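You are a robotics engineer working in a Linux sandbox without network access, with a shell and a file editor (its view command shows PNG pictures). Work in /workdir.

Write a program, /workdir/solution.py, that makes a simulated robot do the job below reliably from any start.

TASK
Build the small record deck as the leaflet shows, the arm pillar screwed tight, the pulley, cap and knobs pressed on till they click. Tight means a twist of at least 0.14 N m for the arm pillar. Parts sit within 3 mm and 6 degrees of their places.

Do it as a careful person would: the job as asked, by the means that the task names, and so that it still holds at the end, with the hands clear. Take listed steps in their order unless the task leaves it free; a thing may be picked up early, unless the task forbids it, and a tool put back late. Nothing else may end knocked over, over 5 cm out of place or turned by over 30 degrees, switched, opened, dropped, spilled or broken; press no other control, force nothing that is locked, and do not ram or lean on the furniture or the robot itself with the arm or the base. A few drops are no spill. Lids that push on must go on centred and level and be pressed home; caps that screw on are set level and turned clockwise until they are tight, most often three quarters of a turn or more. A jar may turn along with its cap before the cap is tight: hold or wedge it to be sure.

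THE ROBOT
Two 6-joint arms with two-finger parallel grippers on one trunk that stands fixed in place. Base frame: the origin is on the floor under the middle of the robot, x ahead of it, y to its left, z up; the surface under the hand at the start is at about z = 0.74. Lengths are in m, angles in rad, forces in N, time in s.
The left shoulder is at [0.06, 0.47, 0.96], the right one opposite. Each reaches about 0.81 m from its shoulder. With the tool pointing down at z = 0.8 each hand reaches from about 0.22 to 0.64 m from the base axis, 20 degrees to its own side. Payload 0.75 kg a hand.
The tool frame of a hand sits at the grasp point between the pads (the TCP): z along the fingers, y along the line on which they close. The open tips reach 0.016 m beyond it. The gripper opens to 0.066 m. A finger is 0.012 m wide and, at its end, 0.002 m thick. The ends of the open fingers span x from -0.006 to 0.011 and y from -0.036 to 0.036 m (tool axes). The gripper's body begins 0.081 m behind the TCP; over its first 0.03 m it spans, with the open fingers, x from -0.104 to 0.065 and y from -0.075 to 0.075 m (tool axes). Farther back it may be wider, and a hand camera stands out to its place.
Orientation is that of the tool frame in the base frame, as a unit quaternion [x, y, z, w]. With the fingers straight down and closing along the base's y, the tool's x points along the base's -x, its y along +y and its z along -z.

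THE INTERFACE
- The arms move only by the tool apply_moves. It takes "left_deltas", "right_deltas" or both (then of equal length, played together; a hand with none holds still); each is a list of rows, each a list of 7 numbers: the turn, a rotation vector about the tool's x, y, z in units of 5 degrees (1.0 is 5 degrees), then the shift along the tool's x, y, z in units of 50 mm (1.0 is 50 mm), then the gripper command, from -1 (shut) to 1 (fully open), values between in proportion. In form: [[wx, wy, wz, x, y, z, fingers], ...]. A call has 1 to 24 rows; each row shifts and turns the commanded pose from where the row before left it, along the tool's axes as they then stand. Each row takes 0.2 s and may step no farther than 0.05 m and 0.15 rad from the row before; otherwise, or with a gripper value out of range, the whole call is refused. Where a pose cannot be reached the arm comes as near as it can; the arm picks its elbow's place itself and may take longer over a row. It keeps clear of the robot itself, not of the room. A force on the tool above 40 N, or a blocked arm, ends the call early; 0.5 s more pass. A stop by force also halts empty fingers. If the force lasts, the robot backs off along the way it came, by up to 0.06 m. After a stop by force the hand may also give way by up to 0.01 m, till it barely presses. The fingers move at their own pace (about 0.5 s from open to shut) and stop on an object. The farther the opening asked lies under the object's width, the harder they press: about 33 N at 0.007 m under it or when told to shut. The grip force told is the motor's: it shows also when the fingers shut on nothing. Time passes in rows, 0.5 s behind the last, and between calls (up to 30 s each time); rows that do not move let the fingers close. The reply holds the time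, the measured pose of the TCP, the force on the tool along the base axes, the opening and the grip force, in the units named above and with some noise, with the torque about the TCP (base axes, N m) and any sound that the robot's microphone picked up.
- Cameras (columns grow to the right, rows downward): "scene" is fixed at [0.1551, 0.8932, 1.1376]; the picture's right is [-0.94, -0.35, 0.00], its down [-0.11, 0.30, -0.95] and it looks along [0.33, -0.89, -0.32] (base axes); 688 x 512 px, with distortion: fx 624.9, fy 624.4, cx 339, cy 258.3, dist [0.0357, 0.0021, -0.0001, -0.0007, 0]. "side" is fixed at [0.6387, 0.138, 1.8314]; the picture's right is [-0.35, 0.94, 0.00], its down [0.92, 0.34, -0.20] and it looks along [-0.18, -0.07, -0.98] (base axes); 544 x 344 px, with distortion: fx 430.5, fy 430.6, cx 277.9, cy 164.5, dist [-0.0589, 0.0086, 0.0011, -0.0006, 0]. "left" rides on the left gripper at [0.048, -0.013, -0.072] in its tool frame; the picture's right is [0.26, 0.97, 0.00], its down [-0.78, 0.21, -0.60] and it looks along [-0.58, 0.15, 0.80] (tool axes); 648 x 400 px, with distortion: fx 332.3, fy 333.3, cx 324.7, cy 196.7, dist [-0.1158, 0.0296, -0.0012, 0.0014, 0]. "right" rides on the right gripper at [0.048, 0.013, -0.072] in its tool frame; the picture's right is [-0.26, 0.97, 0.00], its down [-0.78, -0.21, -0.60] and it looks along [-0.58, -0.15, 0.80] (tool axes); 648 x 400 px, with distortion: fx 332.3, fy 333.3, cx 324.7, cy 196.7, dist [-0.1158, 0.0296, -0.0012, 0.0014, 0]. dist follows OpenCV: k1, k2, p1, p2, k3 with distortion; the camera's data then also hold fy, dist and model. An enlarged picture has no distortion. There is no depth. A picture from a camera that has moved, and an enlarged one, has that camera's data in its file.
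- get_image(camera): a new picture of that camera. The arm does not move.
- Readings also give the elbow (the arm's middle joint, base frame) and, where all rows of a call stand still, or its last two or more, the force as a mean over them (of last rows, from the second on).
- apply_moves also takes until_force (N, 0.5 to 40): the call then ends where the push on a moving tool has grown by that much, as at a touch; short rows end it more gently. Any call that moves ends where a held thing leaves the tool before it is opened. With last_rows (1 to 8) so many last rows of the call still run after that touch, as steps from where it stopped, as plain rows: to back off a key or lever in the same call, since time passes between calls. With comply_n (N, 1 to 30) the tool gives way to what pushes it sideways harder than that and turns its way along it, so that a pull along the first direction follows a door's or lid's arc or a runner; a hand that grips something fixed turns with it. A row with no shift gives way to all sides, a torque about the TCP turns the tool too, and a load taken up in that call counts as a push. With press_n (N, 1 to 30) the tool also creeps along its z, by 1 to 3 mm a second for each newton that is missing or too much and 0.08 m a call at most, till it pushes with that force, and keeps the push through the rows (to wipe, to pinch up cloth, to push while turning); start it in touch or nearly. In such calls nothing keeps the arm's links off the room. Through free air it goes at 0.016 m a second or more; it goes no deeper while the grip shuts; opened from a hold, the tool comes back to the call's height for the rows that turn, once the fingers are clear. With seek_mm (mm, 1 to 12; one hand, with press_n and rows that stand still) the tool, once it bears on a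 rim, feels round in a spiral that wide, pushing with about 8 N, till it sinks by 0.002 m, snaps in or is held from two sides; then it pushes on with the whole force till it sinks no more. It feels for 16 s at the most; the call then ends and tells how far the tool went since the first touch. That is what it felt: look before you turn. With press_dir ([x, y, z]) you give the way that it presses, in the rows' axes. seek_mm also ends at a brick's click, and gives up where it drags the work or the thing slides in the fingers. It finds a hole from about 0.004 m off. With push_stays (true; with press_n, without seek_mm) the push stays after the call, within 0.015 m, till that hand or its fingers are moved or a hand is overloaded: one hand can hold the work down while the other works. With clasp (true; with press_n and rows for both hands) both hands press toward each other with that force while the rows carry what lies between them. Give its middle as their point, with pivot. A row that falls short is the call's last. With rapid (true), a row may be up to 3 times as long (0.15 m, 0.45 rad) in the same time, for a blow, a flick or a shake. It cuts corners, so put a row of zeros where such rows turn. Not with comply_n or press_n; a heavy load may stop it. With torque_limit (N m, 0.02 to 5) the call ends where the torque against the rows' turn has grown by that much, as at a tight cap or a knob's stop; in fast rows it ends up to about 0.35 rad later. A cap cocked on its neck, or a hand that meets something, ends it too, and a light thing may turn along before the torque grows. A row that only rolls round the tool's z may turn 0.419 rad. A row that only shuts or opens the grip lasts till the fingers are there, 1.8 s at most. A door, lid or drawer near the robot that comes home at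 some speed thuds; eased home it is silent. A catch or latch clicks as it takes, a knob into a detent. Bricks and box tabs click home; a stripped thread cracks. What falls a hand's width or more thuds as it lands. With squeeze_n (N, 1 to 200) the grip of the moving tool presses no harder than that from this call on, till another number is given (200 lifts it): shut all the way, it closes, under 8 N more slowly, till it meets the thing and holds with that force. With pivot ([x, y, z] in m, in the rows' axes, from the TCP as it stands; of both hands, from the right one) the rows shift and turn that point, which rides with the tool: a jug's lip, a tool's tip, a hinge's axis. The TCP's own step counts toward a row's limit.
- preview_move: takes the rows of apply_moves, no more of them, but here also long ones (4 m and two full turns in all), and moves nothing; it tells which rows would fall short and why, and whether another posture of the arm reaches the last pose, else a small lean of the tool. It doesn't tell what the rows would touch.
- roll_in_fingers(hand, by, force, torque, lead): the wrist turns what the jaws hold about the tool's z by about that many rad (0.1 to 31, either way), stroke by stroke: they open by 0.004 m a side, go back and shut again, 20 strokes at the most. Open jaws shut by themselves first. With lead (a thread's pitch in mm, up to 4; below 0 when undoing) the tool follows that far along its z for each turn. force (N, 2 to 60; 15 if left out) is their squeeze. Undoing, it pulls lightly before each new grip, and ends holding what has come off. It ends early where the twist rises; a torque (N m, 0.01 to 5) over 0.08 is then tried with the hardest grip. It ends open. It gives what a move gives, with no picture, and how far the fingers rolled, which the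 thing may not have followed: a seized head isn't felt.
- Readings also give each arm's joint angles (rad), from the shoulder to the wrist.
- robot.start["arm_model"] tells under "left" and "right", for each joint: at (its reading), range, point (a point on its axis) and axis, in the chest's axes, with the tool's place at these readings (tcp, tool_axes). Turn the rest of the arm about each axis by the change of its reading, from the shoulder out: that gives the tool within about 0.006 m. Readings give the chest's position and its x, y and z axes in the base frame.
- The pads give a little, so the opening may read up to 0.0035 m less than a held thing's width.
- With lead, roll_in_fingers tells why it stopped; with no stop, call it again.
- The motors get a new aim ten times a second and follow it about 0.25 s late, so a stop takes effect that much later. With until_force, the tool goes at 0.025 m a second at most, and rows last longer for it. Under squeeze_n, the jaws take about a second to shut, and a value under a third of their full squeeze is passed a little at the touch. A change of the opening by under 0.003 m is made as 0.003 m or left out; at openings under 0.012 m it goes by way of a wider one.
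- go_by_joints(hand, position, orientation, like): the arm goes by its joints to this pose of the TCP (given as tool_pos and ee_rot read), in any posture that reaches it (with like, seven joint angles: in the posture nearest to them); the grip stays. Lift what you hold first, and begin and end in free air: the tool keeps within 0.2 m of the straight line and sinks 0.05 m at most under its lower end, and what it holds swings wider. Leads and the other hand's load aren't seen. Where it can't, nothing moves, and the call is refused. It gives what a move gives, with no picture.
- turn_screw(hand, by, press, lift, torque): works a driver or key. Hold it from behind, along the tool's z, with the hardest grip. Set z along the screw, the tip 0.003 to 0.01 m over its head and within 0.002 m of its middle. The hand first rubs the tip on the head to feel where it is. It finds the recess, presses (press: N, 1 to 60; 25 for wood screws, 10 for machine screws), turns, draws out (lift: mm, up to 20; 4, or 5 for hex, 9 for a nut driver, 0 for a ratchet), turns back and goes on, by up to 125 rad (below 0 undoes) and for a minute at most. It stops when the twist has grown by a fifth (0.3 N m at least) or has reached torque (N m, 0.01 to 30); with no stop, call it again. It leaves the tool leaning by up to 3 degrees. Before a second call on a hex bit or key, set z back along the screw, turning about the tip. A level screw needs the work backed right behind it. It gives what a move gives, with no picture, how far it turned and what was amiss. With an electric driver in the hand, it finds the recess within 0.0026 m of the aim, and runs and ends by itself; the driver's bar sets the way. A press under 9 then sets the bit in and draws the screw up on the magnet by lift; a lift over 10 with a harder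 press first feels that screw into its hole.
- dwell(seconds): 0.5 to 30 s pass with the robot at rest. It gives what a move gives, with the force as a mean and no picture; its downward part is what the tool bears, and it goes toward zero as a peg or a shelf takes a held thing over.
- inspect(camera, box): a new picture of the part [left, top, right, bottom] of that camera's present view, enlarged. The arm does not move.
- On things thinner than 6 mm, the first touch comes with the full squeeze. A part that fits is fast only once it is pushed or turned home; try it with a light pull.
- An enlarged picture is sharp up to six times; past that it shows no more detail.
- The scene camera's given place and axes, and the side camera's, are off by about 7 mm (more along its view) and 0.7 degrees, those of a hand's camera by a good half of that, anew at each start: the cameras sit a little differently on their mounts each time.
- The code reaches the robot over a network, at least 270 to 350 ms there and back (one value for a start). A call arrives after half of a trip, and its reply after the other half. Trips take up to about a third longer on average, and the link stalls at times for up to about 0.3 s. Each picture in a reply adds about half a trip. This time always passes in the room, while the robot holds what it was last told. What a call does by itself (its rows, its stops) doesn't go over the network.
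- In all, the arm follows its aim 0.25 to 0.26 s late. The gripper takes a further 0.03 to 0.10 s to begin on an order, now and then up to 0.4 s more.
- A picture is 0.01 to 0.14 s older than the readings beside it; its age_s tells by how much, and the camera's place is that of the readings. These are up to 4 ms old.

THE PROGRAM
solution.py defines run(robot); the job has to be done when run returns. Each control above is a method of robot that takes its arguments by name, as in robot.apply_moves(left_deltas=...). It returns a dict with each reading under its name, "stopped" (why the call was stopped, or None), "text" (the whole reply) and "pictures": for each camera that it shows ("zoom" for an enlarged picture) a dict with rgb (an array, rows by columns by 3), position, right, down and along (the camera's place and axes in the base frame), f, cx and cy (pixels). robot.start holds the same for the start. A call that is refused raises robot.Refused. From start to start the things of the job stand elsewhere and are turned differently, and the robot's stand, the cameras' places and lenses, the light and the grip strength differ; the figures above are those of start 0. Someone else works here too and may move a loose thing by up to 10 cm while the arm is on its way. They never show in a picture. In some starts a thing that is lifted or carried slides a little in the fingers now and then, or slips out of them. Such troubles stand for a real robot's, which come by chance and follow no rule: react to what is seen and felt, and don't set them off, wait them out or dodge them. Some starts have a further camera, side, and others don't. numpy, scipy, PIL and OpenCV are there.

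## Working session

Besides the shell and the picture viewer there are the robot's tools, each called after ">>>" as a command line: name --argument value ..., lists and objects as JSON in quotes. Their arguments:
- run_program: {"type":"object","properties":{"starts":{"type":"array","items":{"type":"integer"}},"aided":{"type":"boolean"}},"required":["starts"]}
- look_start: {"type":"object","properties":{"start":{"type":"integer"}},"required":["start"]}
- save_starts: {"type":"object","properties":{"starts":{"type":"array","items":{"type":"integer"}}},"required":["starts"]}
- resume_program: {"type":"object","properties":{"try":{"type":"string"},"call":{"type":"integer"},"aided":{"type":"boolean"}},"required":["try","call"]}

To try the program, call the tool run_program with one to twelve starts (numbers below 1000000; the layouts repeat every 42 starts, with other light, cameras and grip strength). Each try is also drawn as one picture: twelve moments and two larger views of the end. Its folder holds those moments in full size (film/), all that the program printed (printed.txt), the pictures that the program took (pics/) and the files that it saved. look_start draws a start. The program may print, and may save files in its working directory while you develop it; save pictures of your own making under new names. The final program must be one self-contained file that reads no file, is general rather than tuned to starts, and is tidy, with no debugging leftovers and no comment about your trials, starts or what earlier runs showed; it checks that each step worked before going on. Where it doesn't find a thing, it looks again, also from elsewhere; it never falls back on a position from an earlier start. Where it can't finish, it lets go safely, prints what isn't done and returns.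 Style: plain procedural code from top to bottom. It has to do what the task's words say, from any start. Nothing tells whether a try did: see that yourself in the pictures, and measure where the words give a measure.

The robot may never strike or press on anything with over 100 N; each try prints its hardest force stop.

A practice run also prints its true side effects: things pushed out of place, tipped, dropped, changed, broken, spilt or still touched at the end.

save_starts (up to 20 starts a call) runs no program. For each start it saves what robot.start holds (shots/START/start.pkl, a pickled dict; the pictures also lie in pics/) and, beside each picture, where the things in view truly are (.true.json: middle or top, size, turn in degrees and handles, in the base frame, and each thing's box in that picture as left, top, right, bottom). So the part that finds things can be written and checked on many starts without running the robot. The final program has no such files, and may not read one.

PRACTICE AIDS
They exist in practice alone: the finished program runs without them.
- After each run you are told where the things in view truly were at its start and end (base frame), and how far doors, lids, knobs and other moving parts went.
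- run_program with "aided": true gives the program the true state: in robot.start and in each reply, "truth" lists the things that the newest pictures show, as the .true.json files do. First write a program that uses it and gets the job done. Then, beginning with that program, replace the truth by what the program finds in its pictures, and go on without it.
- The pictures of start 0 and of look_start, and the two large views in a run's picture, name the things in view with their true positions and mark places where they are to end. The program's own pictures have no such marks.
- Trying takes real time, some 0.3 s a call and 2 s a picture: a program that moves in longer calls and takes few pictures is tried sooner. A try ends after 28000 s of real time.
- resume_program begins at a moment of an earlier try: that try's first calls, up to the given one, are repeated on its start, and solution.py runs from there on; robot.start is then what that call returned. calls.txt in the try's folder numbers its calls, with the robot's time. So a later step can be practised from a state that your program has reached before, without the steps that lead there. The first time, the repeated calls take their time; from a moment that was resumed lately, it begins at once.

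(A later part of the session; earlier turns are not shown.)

```bash
cd /workdir && wc -l src/*.py && cat src/a_geometry.py src/b_shapes.py
```

```text
    84 src/a_geometry.py
   177 src/b_shapes.py
   228 src/c_vision.py
   101 src/d_arms.py
    97 src/e_room.py
   229 src/f_motion.py
   283 src/g_looking.py
   113 src/h_parts.py
   136 src/i_planning.py
   202 src/j_finding.py
   340 src/k_handling.py
   131 src/l_fastening.py
   107 src/m_job.py
    60 src/y_dev.py
  2288 total
"""Builds the small record deck with two arms.

Every part is found and measured by fitting its edges to the hand cameras' pictures.
Poses are 4 x 4 matrices; lengths are in metres unless a name says mm.
"""
from types import SimpleNamespace

import cv2
import numpy as np
from scipy.spatial import ConvexHull
from scipy.spatial.transform import Rotation

# ---------------------------------------------------------------- geometry

MM = 0.001
DEG = np.pi / 180
EX, EY, EZ = np.eye(3)


def unit(v):
    v = np.asarray(v, float)
    return v / np.maximum(np.linalg.norm(v, axis=-1, keepdims=True), 1e-12)


def norm(v):
    return float(np.linalg.norm(v))


def wrap(angle):
    return (angle + np.pi) % (2 * np.pi) - np.pi


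def rot(vector):
    return cv2.Rodrigues(np.array(vector, float))[0]


def rotvec(R):
    return Rotation.from_matrix(R).as_rotvec()


def angle_between(a, b):
    return float(np.arccos(np.clip(unit(a) @ unit(b), -1, 1)))


def swing(a, b):
    """The smallest rotation that takes direction a to direction b."""
    axis = np.cross(a, b)
    if norm(axis) < 1e-9:
        axis = np.cross(a, (0.6, 0.48, 0.64))
    return rot(unit(axis) * angle_between(a, b))


def frame(p=(0, 0, 0), R=None):
    T = np.eye(4)
    T[:3, 3] = p
    if R is not None:
        T[:3, :3] = R
    return T


def inv(T):
    return frame(-T[:3, :3].T @ T[:3, 3], T[:3, :3].T)


def carry(T, points):
    return np.asarray(points) @ T[:3, :3].T + T[:3, 3]


def shifted(T, shift):
    return frame(T[:3, 3] + shift, T[:3, :3])


def nudged(T, twist):
    return frame(T[:3, 3] + twist[:3], rot(twist[3:]) @ T[:3, :3])


def twist_between(A, B):
    """The shift and turn, in the outer frame's axes, that take pose A to pose B."""
    return np.r_[B[:3, 3] - A[:3, 3], rotvec(B[:3, :3] @ A[:3, :3].T)]


def heading(v):
    return float(np.arctan2(v[1], v[0]))


# ---------------------------------------------------------------- shapes
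# A shape holds convex solids (for hiding and for clearance) and points on its edges. An edge point is a row of:
# place, step to the next point, the normals of the two faces that meet there, and the edge's number.
# The measures of the pieces are in millimetres.

def line(a, b, normal_a, normal_b, tag=0):
    n = max(2, int(norm(b - a) / (0.5 * MM)))
    rest = np.r_[(b - a) / n, normal_a, normal_b, tag]
    return np.c_[a + np.outer((np.arange(n) + 0.5) / n, b - a), np.tile(rest, (n, 1))]


def circle(centre, axis, radius, face_a, face_b):
    """A round edge; each face's normal is given as (outward, along the axis)."""
    n = max(16, int(2 * np.pi * radius / (0.5 * MM)))
    a = np.arange(n) * 2 * np.pi / n
    out = np.c_[np.cos(a), np.sin(a), 0 * a] @ swing(EZ, axis).T
    normals = [unit(f[0] * out + f[1] * axis) for f in (face_a, face_b)]
    return np.c_[centre + radius * out, np.cross(axis, out) * 2 * np.pi * radius / n, *normals, 0 * a]


def piece(edges=(), solids=(), barrels=(), patches=()):
    return SimpleNamespace(edges=list(edges), solids=list(solids), barrels=list(barrels), patches=list(patches))


def convex(normals, offsets, corners, radius=0, axis=None):
    centre = (corners.min(0) + corners.max(0)) / 2
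    return SimpleNamespace(normals=np.array(normals), offsets=np.array(offsets), corners=corners, centre=centre,
                           bound=np.linalg.norm(corners - centre, axis=1).max(), radius=radius, axis=axis)


def cylinder(radius, low, high, colour, bevel=(0, 0), at=(0, 0, 0), axis=EZ, middle=None):
    r, low, high, at = radius * MM, low * MM, high * MM, np.array(at) * MM
    edges = []
    for end, cut, way in ((low, bevel[0] * MM, -1), (high, bevel[1] * MM, 1)):
        if cut:
            edges.append(circle(at + axis * (end - way * cut), axis, r, (1, 0), (1, way)))
        edges.append(circle(at + axis * end, axis, r - cut, (1, way if cut else 0), (0, way)))
    a = np.arange(16) * np.pi / 8
    rim = r * np.c_[np.cos(a), np.sin(a), 0 * a] @ swing(EZ, axis).T
    solid = convex([axis, -axis], [at @ axis + high, -at @ axis - low],
                   np.r_[at + rim + axis * low, at + rim + axis * high], r, axis)
    patches = [(at + out + axis * height, out / r, colour) for out in rim
               for height in np.arange(low + 3 * MM, high - 2.5 * MM, max(4 * MM, (high - low) / 6))]
    for share, shade in ((1 - 3 * MM / r, colour), (0.5, middle or colour))[:(radius > 5.5) + (radius > 12)]:
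        patches += [(at + out * share + axis * end, axis * way, shade) for out in rim for end, way in ((low, -1), (high, 1))]
    barrel = (at + axis * (low + bevel[0] * MM), axis, high - low - sum(bevel) * MM, r)
    return piece(edges, [solid], [barrel] if barrel[2] > 1.5 * MM else [], patches)


def polyhedron(corners, colour):
    corners = np.array(corners, float) * MM
    solid = hull(corners / MM).solids[0]
    on_face = np.abs(corners @ solid.normals.T - solid.offsets).T < 0.01 * MM
    edges = [line(*corners[on_face[i] & on_face[j]], solid.normals[i], solid.normals[j])
             for i in range(len(on_face)) for j in range(i) if (on_face[i] & on_face[j]).sum() == 2]
    patches = [(0.55 * corners[own].mean(0) + 0.45 * corner, normal, colour)
               for own, normal in zip(on_face, solid.normals) if np.sort(np.ptp(corners[own], axis=0))[1] > 3.5 * MM
               for corner in corners[own]]
    return piece(edges, [solid], patches=patches)


def block(low, high, colour):
    return polyhedron([(x, y, z) for x in (low[0], high[0]) for y in (low[1], high[1]) for z in (low[2], high[2])], colour)


def hull(corners):
    corners = np.array(corners, float) * MM
    faces = np.unique(ConvexHull(corners).equations.round(7), axis=0)
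    return piece(solids=[convex(faces[:, :3], -faces[:, 3], corners)])


def ring(radius, height, way=1, at=(0, 0, 0), axis=EZ):
    """A round mark or the rim of a hole on a face that looks along the axis (way 1) or against it (-1)."""
    return piece([circle((np.array(at) + axis * height) * MM, axis, radius * MM, (0, way), (0, way))])


def end_face(radius, height, way, colour):
    """The middle of a round end: the mouth of a hole, or plain if it has a colour of its own."""
    spots = np.array([(0, 0), (1, 0), (0, 1), (-1, 0), (0, -1)]) * 0.4 * radius
    patches = [(np.r_[spot, height] * MM, EZ * way, colour) for spot in spots] * 2
    return piece(ring(radius, height, way).edges if colour == "hole" else [], patches=patches)


def ends(radius, length, colour):
    """A hole in the lower end and none in the upper."""
    return end_face(radius, 0, -1, "hole"), end_face(radius, length, 1, colour)


def outline(corners, normal):
    """A straight-sided mark or the rim of a hole on a face."""
    corners = np.array(corners) * MM
    return piece([line(a, b, normal, normal) for a, b in zip(corners, np.roll(corners, -1, 0))])


def shape_of(*pieces):
    edges = [e for p in pieces for e in p.edges]
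    edges = [np.c_[e[:, :12], np.full(len(e), i)] for i, e in enumerate(edges)]
    barrels = [b + (len(edges) + i,) for i, b in enumerate(b for p in pieces for b in p.barrels)]
    solids = [s for p in pieces for s in p.solids]
    patches = [np.array(column) for column in zip(*[patch for p in pieces for patch in p.patches])]
    return SimpleNamespace(edges=np.vstack(edges) if edges else np.zeros((0, 13)), barrels=barrels, solids=solids,
                           patches=patches,
                           corners=np.vstack([s.corners for s in solids] or [np.zeros(3)]))


# The plinth's frame: the middle of its top, x to the right and y to the back as seen from the knobs' side.
BEARING, IDLER_POST, MOTOR_SHAFT = (-25, 8, 0), (-66, 48.2, 0), (-75.5, 21.8, 0)
STUD, SOCKET, KNOB_SHAFTS = (105, 55, 0), (105, -20, 0), ((-117, -75, 0), (56, -80, 0))
PLINTH_TOP = 36 * MM

SHAPES = {
    "plinth": shape_of(
        block((-139.5, -99.5, -28.7), (139.5, 99.5, 0), "wood"),
        ring(10.9, 0.3, at=BEARING), ring(5.1, 0.3, at=BEARING),
        cylinder(7, 0, 3, "metal", at=IDLER_POST), cylinder(3, 3, 16, "metal", (0, 1), IDLER_POST),
        ring(9, 1, at=MOTOR_SHAFT), cylinder(2, 1, 11, "metal", (0, 0.8), MOTOR_SHAFT),
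        cylinder(4, 0, 14, "metal", (0, 1), STUD),
        outline(np.array(SOCKET) + [(-5.3, -3.7, 0), (5.3, -3.7, 0), (5.3, 3.7, 0), (-5.3, 3.7, 0)], EZ),
        *[cylinder(6, 0, 2, "metal", at=at) for at in KNOB_SHAFTS],
        *[cylinder(3, 2, 12, "metal", (0, 1), at) for at in KNOB_SHAFTS]),
    "idler": shape_of(cylinder(20, 0, 12, "red", middle="metal"),
                      ring(14.6, 12), ring(4.3, 12), ring(14.6, 0, -1), ring(4.3, 0, -1)),
    "pulley": shape_of(cylinder(7, 0, 15, "brass", (0, 1)), *ends(3.3, 15, "brass")),
    "spindle": shape_of(cylinder(5, 0, 24, "metal", (1, 0)), cylinder(14, 24, 42, "metal"),
                        cylinder(3.5, 42, 70, "metal", (0, 1))),
    "platter": shape_of(cylinder(85, 0, 20, "metal"), cylinder(83, 20, 22, "cork"), cylinder(18.5, 22, 34, "metal"),
                        ring(3.7, 34)),
    "rest": shape_of(block((-5, -3.5, 0), (5, 3.5, 13), "cream"), block((-9, -6, 13), (9, 6, 40), "cream"),
                     *[polyhedron([(side * x, y, z) for x, z in ((5, 40), (9, 40), (9, 50), (7, 50), (5, 47)) for y in (-6, 6)],
                                  "cream") for side in (-1, 1)]),
    "pillar": shape_of(cylinder(13, 0, 24, "black"), cylinder(4, 24, 49, "metal", (0, 1.2)), ring(5, 0, -1)),
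    "arm": shape_of(cylinder(11, 0, 16, "metal"), ring(4.2, 16),
                    cylinder(4, -100, -10, "metal", at=(0, 0, 8), axis=EY),
                    polyhedron([(x * half, y, 8 + z * half) for y, half in ((-100, 2.5), (-112.8, 2.5), (-114, 1.3))
                                for x in (-1, 1) for z in (-1, 1)], "metal"),
                    cylinder(5.5, 10, 16.5, "metal", at=(0, 0, 8), axis=EY),
                    cylinder(4, 16.5, 40, "metal", (0, 1), (0, 0, 8), EY)),
    "cap": shape_of(cylinder(9.5, 0, 14, "orange", (0, 1.5)), *ends(5, 14, "orange")),
    "headshell": shape_of(block((-8, -15, 7), (8, 15, 21), "black"), block((-6, -14, 0), (6, 10, 7), "red"),
                          outline([(-2.7, 15, 11.3), (2.7, 15, 11.3), (2.7, 15, 16.7), (-2.7, 15, 16.7)], EY)),
    "counterweight": shape_of(cylinder(12, -9, 9, "metal"), ring(5.3, 9), ring(5.3, -9, -1)),
    "weight": shape_of(cylinder(20, 0, 16, "brass", (0, 2)), *ends(5, 16, "brass")),
    "knob": shape_of(cylinder(11, 0, 16, "cream", (0, 1.5)), *ends(4, 16, "cream")),
}

# The board's frame: the middle of its top, with the plinth's axes as both are laid out.
BOARD_THICKNESS = 10 * MM
BOARD = shape_of(block((-390, -160, -10), (390, 160, 0), "green"))
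HOLDERS = shape_of(cylinder(11, 0, 12, "green", at=(194.5, 75, 0)), block((183, -4, 0), (206, 4, 22), "green"),
                   block((251, 8, 0), (256, 32, 4), "green"), block((274, 8, 0), (279, 32, 4), "green"),
                   block((321, -57, 0), (350, -33, 10), "green"), cylinder(10.5, 0, 22, "green", at=(-340, -110, 0)))

# The gripper, in the tool frame. A finger's sections are (z, x from, x to, y from, y to), y from its pad outward.
FINGER_TIP = np.array([3.7, 0, 16]) * MM
FINGER_SECTIONS = ((16, -1.5, 9, 0.3, 1.5), (-20, -13.6, 19.7, 3.4, 16.5), (-42, -22, 28, 5, 23), (-81, -16, 20, 6, 26))
GRIPPER_BODY = shape_of(
    block((-24, -75, -108), (26, 75, -81), "black"), block((-26, -26, -230), (26, 26, -108), "black"),
    hull([(x, y, z) for x, z in ((24, -81), (42, -72), (57, -65), (69, -82), (52, -97), (24, -97)) for y in (-28, 28)]),
    hull([(x, y, z) for x, z in ((-24, -108), (-97, -98), (-110, -118), (-70, -150), (-24, -145)) for y in (-26, 26)]))


def fingers(gap):
    pieces = []
    for side in (-1, 1):
        sections = [[(x, side * (gap / MM / 2 + y), s[0]) for x in s[1:3] for y in s[3:5]] for s in FINGER_SECTIONS]
        pieces += [hull(a + b) for a, b in zip(sections, sections[1:])]
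    return shape_of(*pieces)


def finger_edges(gap):
    """The edges of the open fingers that the hand's own camera sees."""
    heel, fork = (-1.51, 0.3, 15.9), (2.54, 1.9, -2.41)
    ends = [(heel, (8.96, 0.3, 15.9)), (heel, (-13.56, 3.43, -20)), (fork, (-3.41, 3.43, -20)),
            (fork, (6.07, 3.43, -20)), ((8.96, 0.54, 15.9), (16.29, 15.74, -20))]
    return shape_of(piece([line(*[(np.array(p) * MM + EY * gap / 2) * (1, side, 1) for p in pair], EX, EX)
                           for side in (-1, 1) for pair in ends]))
```

```bash
cd /workdir && cat src/c_vision.py src/d_arms.py src/e_room.py
```

```text
# ---------------------------------------------------------------- pictures and edge fitting

def make_view(picture, pose=None):
    """A picture with its lens and its camera's pose (x right, y down, z along the view)."""
    if pose is None:
        pose = given_camera(picture)
    return SimpleNamespace(
        pose=pose, f=picture["f"], fy=picture.get("fy", picture["f"]), cx=picture["cx"], cy=picture["cy"],
        dist=np.array(picture.get("dist", np.zeros(5)), float), rgb=picture["rgb"], blockers=[],
        levels=[np.ascontiguousarray(picture["rgb"], np.uint8)], cache={})


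def given_camera(picture):
    u, _, vt = np.linalg.svd(np.c_[picture["right"], picture["down"], picture["along"]])
    return frame(picture["position"], u @ vt)


def project(view, points):
    """Pixels and depths of points."""
    local = (np.atleast_2d(points) - view.pose[:3, 3]) @ view.pose[:3, :3]
    depth = np.maximum(local[:, 2], 1e-4)
    x, y = local[:, 0] / depth, local[:, 1] / depth
    k1, k2, p1, p2, _ = view.dist
    r2 = x * x + y * y
    bend = 1 + k1 * np.minimum(r2, 2.5) + k2 * np.minimum(r2, 2.5) ** 2
    u = view.f * (x * bend + 2 * p1 * x * y + p2 * (r2 + 2 * x * x)) + view.cx
    v = view.fy * (y * bend + p1 * (r2 + 2 * y * y) + 2 * p2 * x * y) + view.cy
    return np.c_[u, v], depth


def rays(view, pixels):
    lens = np.array([[view.f, 0, view.cx], [0, view.fy, view.cy], [0, 0, 1]])
    flat = cv2.undistortPoints(np.array(pixels, float).reshape(-1, 1, 2), lens, view.dist).reshape(-1, 2)
    return unit(np.c_[flat, np.ones(len(flat))] @ view.pose[:3, :3].T)


def on_level(view, pixels, height):
    """Where the pixels' rays meet a level plane."""
    ray, eye = rays(view, pixels), view.pose[:3, 3]
    return eye + ray * ((height - eye[2]) / np.minimum(ray[:, 2], -1e-3))[:, None]


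def in_picture(view, pixels, margin=2):
    rows, columns = view.rgb.shape[:2]
    return (pixels >= margin).all(1) & (pixels[:, 0] < columns - 1 - margin) & (pixels[:, 1] < rows - 1 - margin)


def level(view, n):
    while len(view.levels) <= n:
        view.levels.append(cv2.pyrDown(view.levels[-1]))
    return view.levels[n]


def sample(image, pixels):
    flat = np.ascontiguousarray(pixels.reshape(len(pixels), -1, 2), np.float32)
    values = cv2.remap(image, flat, None, cv2.INTER_LINEAR, borderMode=cv2.BORDER_REPLICATE)
    return values.reshape(pixels.shape[:-1] + image.shape[2:]).astype(np.float32)


def hidden(solids, points, eye, slack=0.15 * MM):
    """Which points the solids hide from the eye; all in the solids' own frame."""
    way = eye - points
    blocked = np.zeros(len(points), bool)
    for solid in solids:
        offset = solid.centre - points
        along = np.clip((offset * way).sum(1) / (way * way).sum(1), 0, 1)
        near = np.flatnonzero((((offset - along[:, None] * way) ** 2).sum(1) < solid.bound ** 2) & ~blocked)
        if not len(near):
            continue
        p, d = points[near], way[near]
        gap, rate = solid.offsets - slack - p @ solid.normals.T, d @ solid.normals.T
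        t = gap / np.where(np.abs(rate) < 1e-12, 1e-12, rate)
        enter = np.where(rate <= -1e-12, t, 0).max(1).clip(0)
        leave = np.where(rate > -1e-12, t, 1).min(1).clip(None, 1)
        if solid.radius:
            p, d = p - solid.centre, d - np.outer(d @ solid.axis, solid.axis)
            p = p - np.outer(p @ solid.axis, solid.axis)
            a, b = (d * d).sum(1) + 1e-15, (p * d).sum(1)
            root = np.sqrt(np.maximum(b * b - a * ((p * p).sum(1) - (solid.radius - slack) ** 2), 0))
            enter, leave = np.maximum(enter, (-b - root) / a), np.minimum(leave, (-b + root) / a)
        blocked[near] = enter < leave
    return blocked


def unblocked(view, points):
    free = np.ones(len(points), bool)
    for shape, T in view.blockers:
        back = inv(T)
        free &= ~hidden(shape.solids, carry(back, points), carry(back, view.pose[:3, 3]))
    return free


def visible_edges(shape, T, view, spacing):
    """Points about `spacing` pixels apart on the edges that the view shows, with their normals in the picture."""
    eye = carry(inv(T), view.pose[:3, 3])
    edges = shape.edges
    sight = unit(eye - edges[:, 0:3])
    edges = [edges[np.maximum((sight * edges[:, 6:9]).sum(1), (sight * edges[:, 9:12]).sum(1)) > 0.03]]
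    for start, axis, length, radius, tag in shape.barrels:
        across = eye - start - axis * ((eye - start) @ axis)
        if norm(across) > 1.3 * radius:
            cosine, toward = radius / norm(across), unit(across)
            for side in (-1, 1):
                out = cosine * toward + side * np.sqrt(1 - cosine ** 2) * np.cross(axis, toward)
                edges.append(line(start + radius * out, start + radius * out + length * axis, out, out, tag))
    edges = np.vstack(edges)
    points = carry(T, edges[:, :3])
    pixels, depth = project(view, points)
    step = project(view, points + edges[:, 3:6] @ T[:3, :3].T)[0] - pixels
    length = np.linalg.norm(step, axis=1) * (in_picture(view, pixels) & (depth > 0.02))
    keep = np.flatnonzero(np.diff(np.floor(np.cumsum(np.minimum(length / spacing, 1))), prepend=0) > 0)
    keep = keep[~hidden(shape.solids, edges[keep, :3], eye)]
    keep = keep[unblocked(view, points[keep])]
    return edges[keep], pixels[keep], unit(step[keep])[:, ::-1] * (1, -1), depth[keep]


def edge_candidates(view, pixels, normals, reach):
    """Offsets (pixels) and strengths (0 to 1) of the colour steps along each normal."""
    n = int(np.clip(np.ceil(np.log2(reach / 14)), 0, 4))
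    scale = 2 ** n
    half = int(np.ceil(reach / scale / 0.7)) + 2
    offsets = np.arange(-half, half + 1) * 0.7
    lines = pixels[:, None] / scale + normals[:, None] * offsets[None, :, None]
    along = normals[:, None, ::-1] * (1, -1)
    profile = sum(sample(level(view, n), lines + k * along) for k in (-1.3, 0, 1.3)) / 3
    slope = profile[:, 2:] - profile[:, :-2]
    contrast = np.linalg.norm(slope, axis=2)
    relative = contrast / np.sqrt(profile[:, 1:-1].mean(2) + 25)
    before, here, after = contrast[:, :-2], contrast[:, 1:-1], contrast[:, 2:]
    peak = (here > before) & (here >= after)
    fraction = 0.5 * (before - after) / np.minimum(before - 2 * here + after, -1e-3)
    strength = relative[:, 1:-1] ** 2
    strength = strength / (strength + 1.0 + 0.05 * strength.max(1, keepdims=True))
    return (offsets[2:-2] + 0.7 * fraction * peak) * scale, strength * peak


def edge_terms(shape, T, view, reach, spacing):
    """Edge candidates of one view, in metres at the object, and how a twist of T moves the model's edges."""
    edges, pixels, normals, depth = visible_edges(shape, T, view, spacing)
    if len(edges) < 3:
        return None
    size = depth / view.f
    offsets, strengths = edge_candidates(view, pixels, normals, max(reach / np.median(size), 2.5))
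    points = carry(T, edges[:, :3])
    slopes = np.stack([((project(view, points + 1e-5 * e)[0] - pixels) * normals).sum(1) for e in np.eye(3)], 1)
    slopes *= size[:, None] / 1e-5
    return SimpleNamespace(offsets=offsets * size[:, None], strengths=strengths, size=size, edges=edges,
                           pixels=pixels, jacobian=np.c_[slopes, np.cross(points - T[:3, 3], slopes)])


def best_matches(term, predicted, width):
    """For each edge point: its likeliest offset, and how good that match is."""
    width = np.maximum(width, 0.8 * term.size)[:, None]
    merit = term.strengths * np.exp(-0.5 * ((term.offsets - predicted[:, None]) / width) ** 2)
    rows, best = np.arange(len(merit)), merit.argmax(1)
    return term.offsets[rows, best], merit[rows, best], width[:, 0]


def stiffness(shift, turn):
    """A prior's information matrix from its spreads along and about the frame's axes."""
    return np.diag(np.r_[np.ones(3) * shift, np.ones(3) * turn] ** -2.0)


def fit_pose(shape, T, views, prior, widths, anchor=None, spacing=4):
    """Moves T so that the shape's edges meet those in the views, in rounds of narrowing widths."""
    anchor = T if anchor is None else anchor
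    result = SimpleNamespace(pose=T, score=0.0, count=0, information=prior, terms=[])
    for width in widths:
        terms = [t for t in (edge_terms(shape, T, v, 2.5 * width, spacing) for v in views) if t]
        if not terms:
            return result
        twist, pull = np.zeros(6), twist_between(T, anchor)
        for narrow in (1, 0.8, 0.6):
            information, gradient, merits = prior.copy(), prior @ pull, []
            for term in terms:
                offsets, merit, used = best_matches(term, term.jacobian @ twist, width * narrow)
                weighted = term.jacobian * (merit / (4 * used ** 2 + (used / MM * used) ** 2 * 8))[:, None]
                information += weighted.T @ term.jacobian
                gradient += weighted.T @ offsets
                merits.append(merit)
            twist = np.linalg.solve(information, gradient)
        T = nudged(T, twist)
        merits = np.concatenate(merits)
        result = SimpleNamespace(pose=T, score=float(merits.mean()), count=len(merits),
                                 information=information, terms=terms)
    return result


def edge_maps(view, n):
    """Edge strength of a pyramid level across eight directions, spread by about a pixel."""
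    if ("edges", n) not in view.cache:
        image = cv2.GaussianBlur(level(view, n).astype(np.float32), (0, 0), 0.6)
        gx, gy = (cv2.Sobel(image, -1, dx, 1 - dx, scale=0.175) for dx in (1, 0))
        light = image.mean(2) + 25
        xx, xy, yy = ((a * b).sum(2) / light for a, b in ((gx, gx), (gx, gy), (gy, gy)))
        maps = []
        for a in np.arange(8) * np.pi / 8:
            across = np.cos(a) ** 2 * xx + np.sin(2 * a) * xy + np.sin(a) ** 2 * yy
            maps.append(np.pad(across * (across / (xx + yy + 1e-6)) ** 3 / (xx + yy + 2.0), 1))
        view.cache["edges", n] = np.array(maps, np.float16)
    return view.cache["edges", n]


def shift_search(shape, T, view, reach, grain, count=1):
    """The best poses among those that T takes as the camera pans; reach and grain are metres at the object."""
    eye = view.pose[:3, 3]
    edges, pixels, normals, depth = visible_edges(shape, T, view, 2)
    if len(edges) < 8:
        return []
    size = np.median(depth) / view.f
    n = int(np.clip(np.round(np.log2(grain / size)), 0, 4))
    pick = np.linspace(0, len(edges) - 1, min(len(edges), 260)).astype(int)
    half = int(np.ceil(reach / size / 2 ** n))
    maps = edge_maps(view, n)
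    bins = np.round(np.arctan2(normals[pick, 1], normals[pick, 0]) / (np.pi / 8)).astype(int) % 8
    spots, steps = np.round(pixels[pick] / 2 ** n).astype(int) + 1, np.arange(-half, half + 1)
    rows = np.clip(spots[:, 1, None] + steps, 0, maps.shape[1] - 1)
    columns = np.clip(spots[:, 0, None] + steps, 0, maps.shape[2] - 1)
    scores = maps[bins[:, None, None], rows[:, :, None], columns[:, None, :]].mean(0, dtype=np.float32)
    peaks = np.argwhere(scores >= cv2.dilate(scores, np.ones((3, 3))))
    peaks = peaks[np.argsort(-scores[peaks[:, 0], peaks[:, 1]])[:count]]
    middle, found = pixels.mean(0), []
    for row, column in peaks:
        pan = swing(*rays(view, [middle, middle + (np.array([column, row]) - half) * 2 ** n]))
        found.append((float(scores[row, column]), frame(eye + pan @ (T[:3, 3] - eye), pan @ T[:3, :3])))
    return found



# ---------------------------------------------------------------- the arms' geometry and its errors
# Joint vectors are (waist, shoulder, elbow, forearm roll, wrist pitch, wrist roll), signed as the right arm reads them.

SHOULDERS = {"left": np.array([0.06, 0.47, 0.96]), "right": np.array([0.06, -0.47, 0.96])}
JOINT_SIGNS = {"left": np.array([-1, 1, 1, -1, 1, -1]), "right": np.ones(6)}
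UPPER_ARM, FOREARM, HAND = np.array([0.05955, 0, 0.3]), 0.3, 0.1998
TOOL_AXES = np.array([[0, 0, 1], [0, 1, 0], [-1, 0, 0]])
# Usable ranges: they leave out the stretched elbow and the straight wrist.
JOINT_LOW, JOINT_HIGH = np.array([-1.7, -1.2, 0.45, -2.4, 0.3, -2.9]), np.array([1.7, 1.17, 2.85, 2.4, 1.95, 2.9])

# The calibration holds, for each arm, six joint offsets, five joints' give under gravity and a twist of the tool;
# then the plinth's x, y, z and heading. These are the spreads before anything is seen.
ARM_SPREADS = np.r_[0.03, 0.015, 0.015, 0.06, 0.06, 0.08, [0.006] * 5, [1.5 * MM] * 3, [0.3 * DEG] * 3]
PLINTH_SPREADS = np.array([0.03, 0.03, 0.003, 0.2])
PLINTH_STATE = slice(2 * len(ARM_SPREADS), None)
TABLE_HEIGHT = 0.74

S = SimpleNamespace()  # All that is known of the robot and the job.


class Setback(Exception):
    """Something did not go as intended; the step is tried again."""


def chain(arm, q):
    """The tool's pose, and the joints' axes and points, at these joint angles."""
    waist = rot(EZ * q[0])
    upper = waist @ rot(EY * q[1])
    fore = upper @ rot(EY * (q[2] - np.pi / 2))
    wrist = fore @ rot(EX * q[3]) @ rot(EY * q[4])
    elbow_at = arm.shoulder + upper @ UPPER_ARM
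    wrist_at = elbow_at + fore[:, 0] * FOREARM
    tool = frame(wrist_at + wrist[:, 0] * HAND, wrist @ rot(EX * q[5]) @ TOOL_AXES)
    axes = np.array([EZ, waist[:, 1], waist[:, 1], fore[:, 0], wrist[:, 1], wrist[:, 0]])
    return tool, axes, np.array([arm.shoulder] * 2 + [elbow_at] + [wrist_at] * 3)


def joints_for(arm, T):
    """The joint angles for one tool pose or a stack of them; a pose too far away gives a stretched elbow."""
    wrist = T[..., :3, 3] - T[..., :3, 2] * HAND - arm.shoulder
    waist, out = np.arctan2(wrist[..., 1], wrist[..., 0]), np.hypot(wrist[..., 0], wrist[..., 1])
    span, upper = np.hypot(out, wrist[..., 2]), norm(UPPER_ARM)
    rise = np.arctan2(wrist[..., 2], out) + np.arccos(
        np.clip((upper ** 2 + span ** 2 - FOREARM ** 2) / (2 * upper * span), -1, 1))
    slope = np.arctan2(wrist[..., 2] - upper * np.sin(rise), out - upper * np.cos(rise))
    shoulder = np.arctan2(UPPER_ARM[2], UPPER_ARM[0]) - rise
    along = np.stack([np.cos(waist) * np.cos(slope), np.sin(waist) * np.cos(slope), np.sin(slope)], -1)
    across = np.stack([-np.sin(waist), np.cos(waist), 0 * waist], -1)
    M = np.stack([along, across, np.cross(along, across)], -2) @ T[..., :3, :3] @ TOOL_AXES.T
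    return np.stack([waist, shoulder, np.pi / 2 - slope - shoulder, np.arctan2(M[..., 1, 0], -M[..., 2, 0]),
                     np.arccos(np.clip(M[..., 0, 0], -1, 1)), np.arctan2(M[..., 0, 1], M[..., 0, 2])], -1)


def joints_at(arm, T, near):
    """Sharpens coarsely read joint angles with a pose that was read beside them."""
    tool, axes, points = chain(arm, near)
    weights = np.r_[[1 / (0.05 * MM)] * 3, [1 / 0.001] * 3]
    slopes = np.c_[np.cross(axes, tool[:3, 3] - points), axes].T * weights[:, None]
    return near + np.linalg.solve(slopes.T @ slopes + np.eye(6) / 0.001 ** 2,
                                  slopes.T @ (twist_between(tool, T) * weights))


def gravity_levers(arm, q):
    """The load of gravity on each joint but the waist, as a share of the usual."""
    tool, axes, points = chain(arm, q)
    lever = carry(tool, (-0.015, 0, -0.11)) - points
    return (lever[:, 0] * axes[:, 1] - lever[:, 1] * axes[:, 0])[1:] / (0.4, 0.3, 0.06, 0.06, 0.015)


def joint_errors(arm, q, calibration):
    own = calibration[arm.state]
    return own[:6] + np.r_[0, own[6:11] * gravity_levers(arm, q)]


def tool_error(arm, calibration):
    return nudged(np.eye(4), calibration[arm.state][11:])


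def true_tool(arm, q=None, calibration=None):
    """Where the tool really is when the joints read q."""
    q = arm.q if q is None else q
    calibration = S.calibration if calibration is None else calibration
    return chain(arm, q + joint_errors(arm, q, calibration))[0] @ tool_error(arm, calibration)


def reading_for(arm, T):
    """What the joints must read for the tool really to be at T."""
    q = joints_for(arm, T @ inv(tool_error(arm, S.calibration)))
    return q - joint_errors(arm, q - S.calibration[arm.state][:6], S.calibration)


def within_reach(arm, T, margin=0.0):
    q = joints_for(arm, T) - S.calibration[arm.state][:6]
    return ((q > JOINT_LOW + margin) & (q < JOINT_HIGH - margin)).all(-1)


def plinth_pose(calibration=None):
    x, y, z, turn = (S.calibration if calibration is None else calibration)[PLINTH_STATE]
    return frame((x, y, z), rot(EZ * turn))


# ---------------------------------------------------------------- free space
# The room is a map of heights on a millimetre grid, in three versions with growing margins round the things.

EXACT, TIGHT, ROOMY = 0, 1, 2
MAP_CORNER, MAP_SIZE = np.array([-0.1, -0.9]), (1100, 1800)


def cells(points):
    return np.round((points[..., :2] - MAP_CORNER) / MM).astype(np.int32)


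def raise_ground(ground, corners):
    spots = cv2.convexHull(np.ascontiguousarray(cells(corners)[:, ::-1]))[:, 0]
    low, high = np.clip(spots.min(0), 0, None), np.clip(spots.max(0) + 1, 0, None)
    patch = ground[low[1]:high[1], low[0]:high[0]]
    if patch.size:
        np.maximum(patch, cv2.fillConvexPoly(np.zeros_like(patch), spots - low, float(corners[:, 2].max())), out=patch)


def bodies(without=()):
    """The shapes and poses of all that is known to stand on the table."""
    fixed = [] if S.board is None else [(BOARD, S.board), (HOLDERS, S.board), (SHAPES["plinth"], plinth_pose())]
    return fixed + [(part.shape, pose_of(part)) for part in S.parts
                    if part.pose is not None and not any(part is other for other in without)]


def pose_of(part):
    """A mounted part's pose is kept in the plinth's frame."""
    return plinth_pose() @ part.pose if part.mounted else part.pose


def ground_map(things):
    """Heights of the table, the robot's stand, the leaflet behind the board and the given things."""
    ground = np.full(MAP_SIZE, TABLE_HEIGHT, np.float32)
    raise_ground(ground, np.array([(x, y, 0.85) for x in (-0.1, 0.185) for y in (-0.9, 0.9)]))
    for shoulder in SHOULDERS.values():
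        raise_ground(ground, shoulder + np.array([(x, y, 0.04) for x in (-0.1, 0.1) for y in (-0.1, 0.1)]))
    if S.board is None:
        raise_ground(ground, np.array([(x, y, 0.85) for x in (0.2, 0.8) for y in (-0.7, 0.7)]))
    board = frame((0.44, 0, TABLE_HEIGHT + BOARD_THICKNESS), rot(EZ * -np.pi / 2)) if S.board is None else S.board
    for back in np.arange(0, 0.16, 0.008):
        raise_ground(ground, carry(board, [(x, y, 1.8 * back - 0.008) for x in (-0.3, 0.3) for y in (0.195 + back, 0.6)]))
    for shape, T in things:
        for solid in shape.solids:
            raise_ground(ground, carry(T, solid.corners))
    discs = [cv2.getStructuringElement(cv2.MORPH_ELLIPSE, (n, n)) for n in (5, 17)]
    return np.array([ground, cv2.dilate(ground, discs[0]), cv2.dilate(ground, discs[1]) + 4 * MM])


def fixed_ground():
    """Heights of the table, the board, the tone arm's pedestal, the plinth and the platter on it, drawn in at their edges."""
    ground = np.full(MAP_SIZE, S.board[2, 3] - BOARD_THICKNESS, np.float32)
    raise_ground(ground, carry(S.board, BOARD.corners))
    raise_ground(ground, carry(S.board, HOLDERS.solids[0].corners))
    raise_ground(ground, carry(plinth_pose(), SHAPES["plinth"].solids[0].corners))
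    for part in S.parts:
        if part.name == "platter" and part.mounted:
            raise_ground(ground, carry(pose_of(part), part.shape.solids[1].corners))
    return cv2.erode(ground, np.ones((5, 5)))


def height_at(ground, points):
    spots = np.clip(cells(points), 0, np.array(MAP_SIZE) - 1)
    return ground[spots[..., 0], spots[..., 1]]


def skin(shape, spacing):
    """Points on the surfaces of a shape's solids, about `spacing` apart."""
    points = []
    for solid in shape.solids:
        for a, b, c in solid.corners[ConvexHull(solid.corners).simplices]:
            n = int(max(norm(a - b), norm(b - c), norm(c - a)) / spacing * 1.5) + 1
            i, j = np.triu_indices(n + 1)
            points.append(a + np.outer(j / n, b - a) + np.outer(i / n, c - b))
    points = np.vstack(points)
    points = points[np.argsort(-np.linalg.norm(points - points.mean(0), axis=1))]
    return points[np.unique(np.round(points / spacing), axis=0, return_index=True)[1]]


BODY_SKIN = skin(GRIPPER_BODY, 14 * MM)
FINGER_SKIN = np.r_[[p for p in skin(fingers(0), 3.5 * MM) if p[2] > -12 * MM],
                    [p for p in skin(fingers(0), 9 * MM) if p[2] <= -12 * MM]]


def hand_points(gap):
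    """Points on the gripper, and for each the least map that it must clear: the exact one near the finger tips."""
    points = np.r_[FINGER_SKIN + np.outer(np.sign(FINGER_SKIN[:, 1]), EY * gap / 2), BODY_SKIN]
    return points, np.where(points[:, 2] < -25 * MM, TIGHT, EXACT)


def clearance(ground, T, points, maps):
    """The least height of the points over the ground, for one pose or a stack of them."""
    placed = points @ np.swapaxes(T[..., :3, :3], -1, -2) + T[..., None, :3, 3]
    spots = np.clip(cells(placed), 0, np.array(MAP_SIZE) - 1)
    return (placed[..., 2] - ground[maps, spots[..., 0], spots[..., 1]]).min(-1)
```

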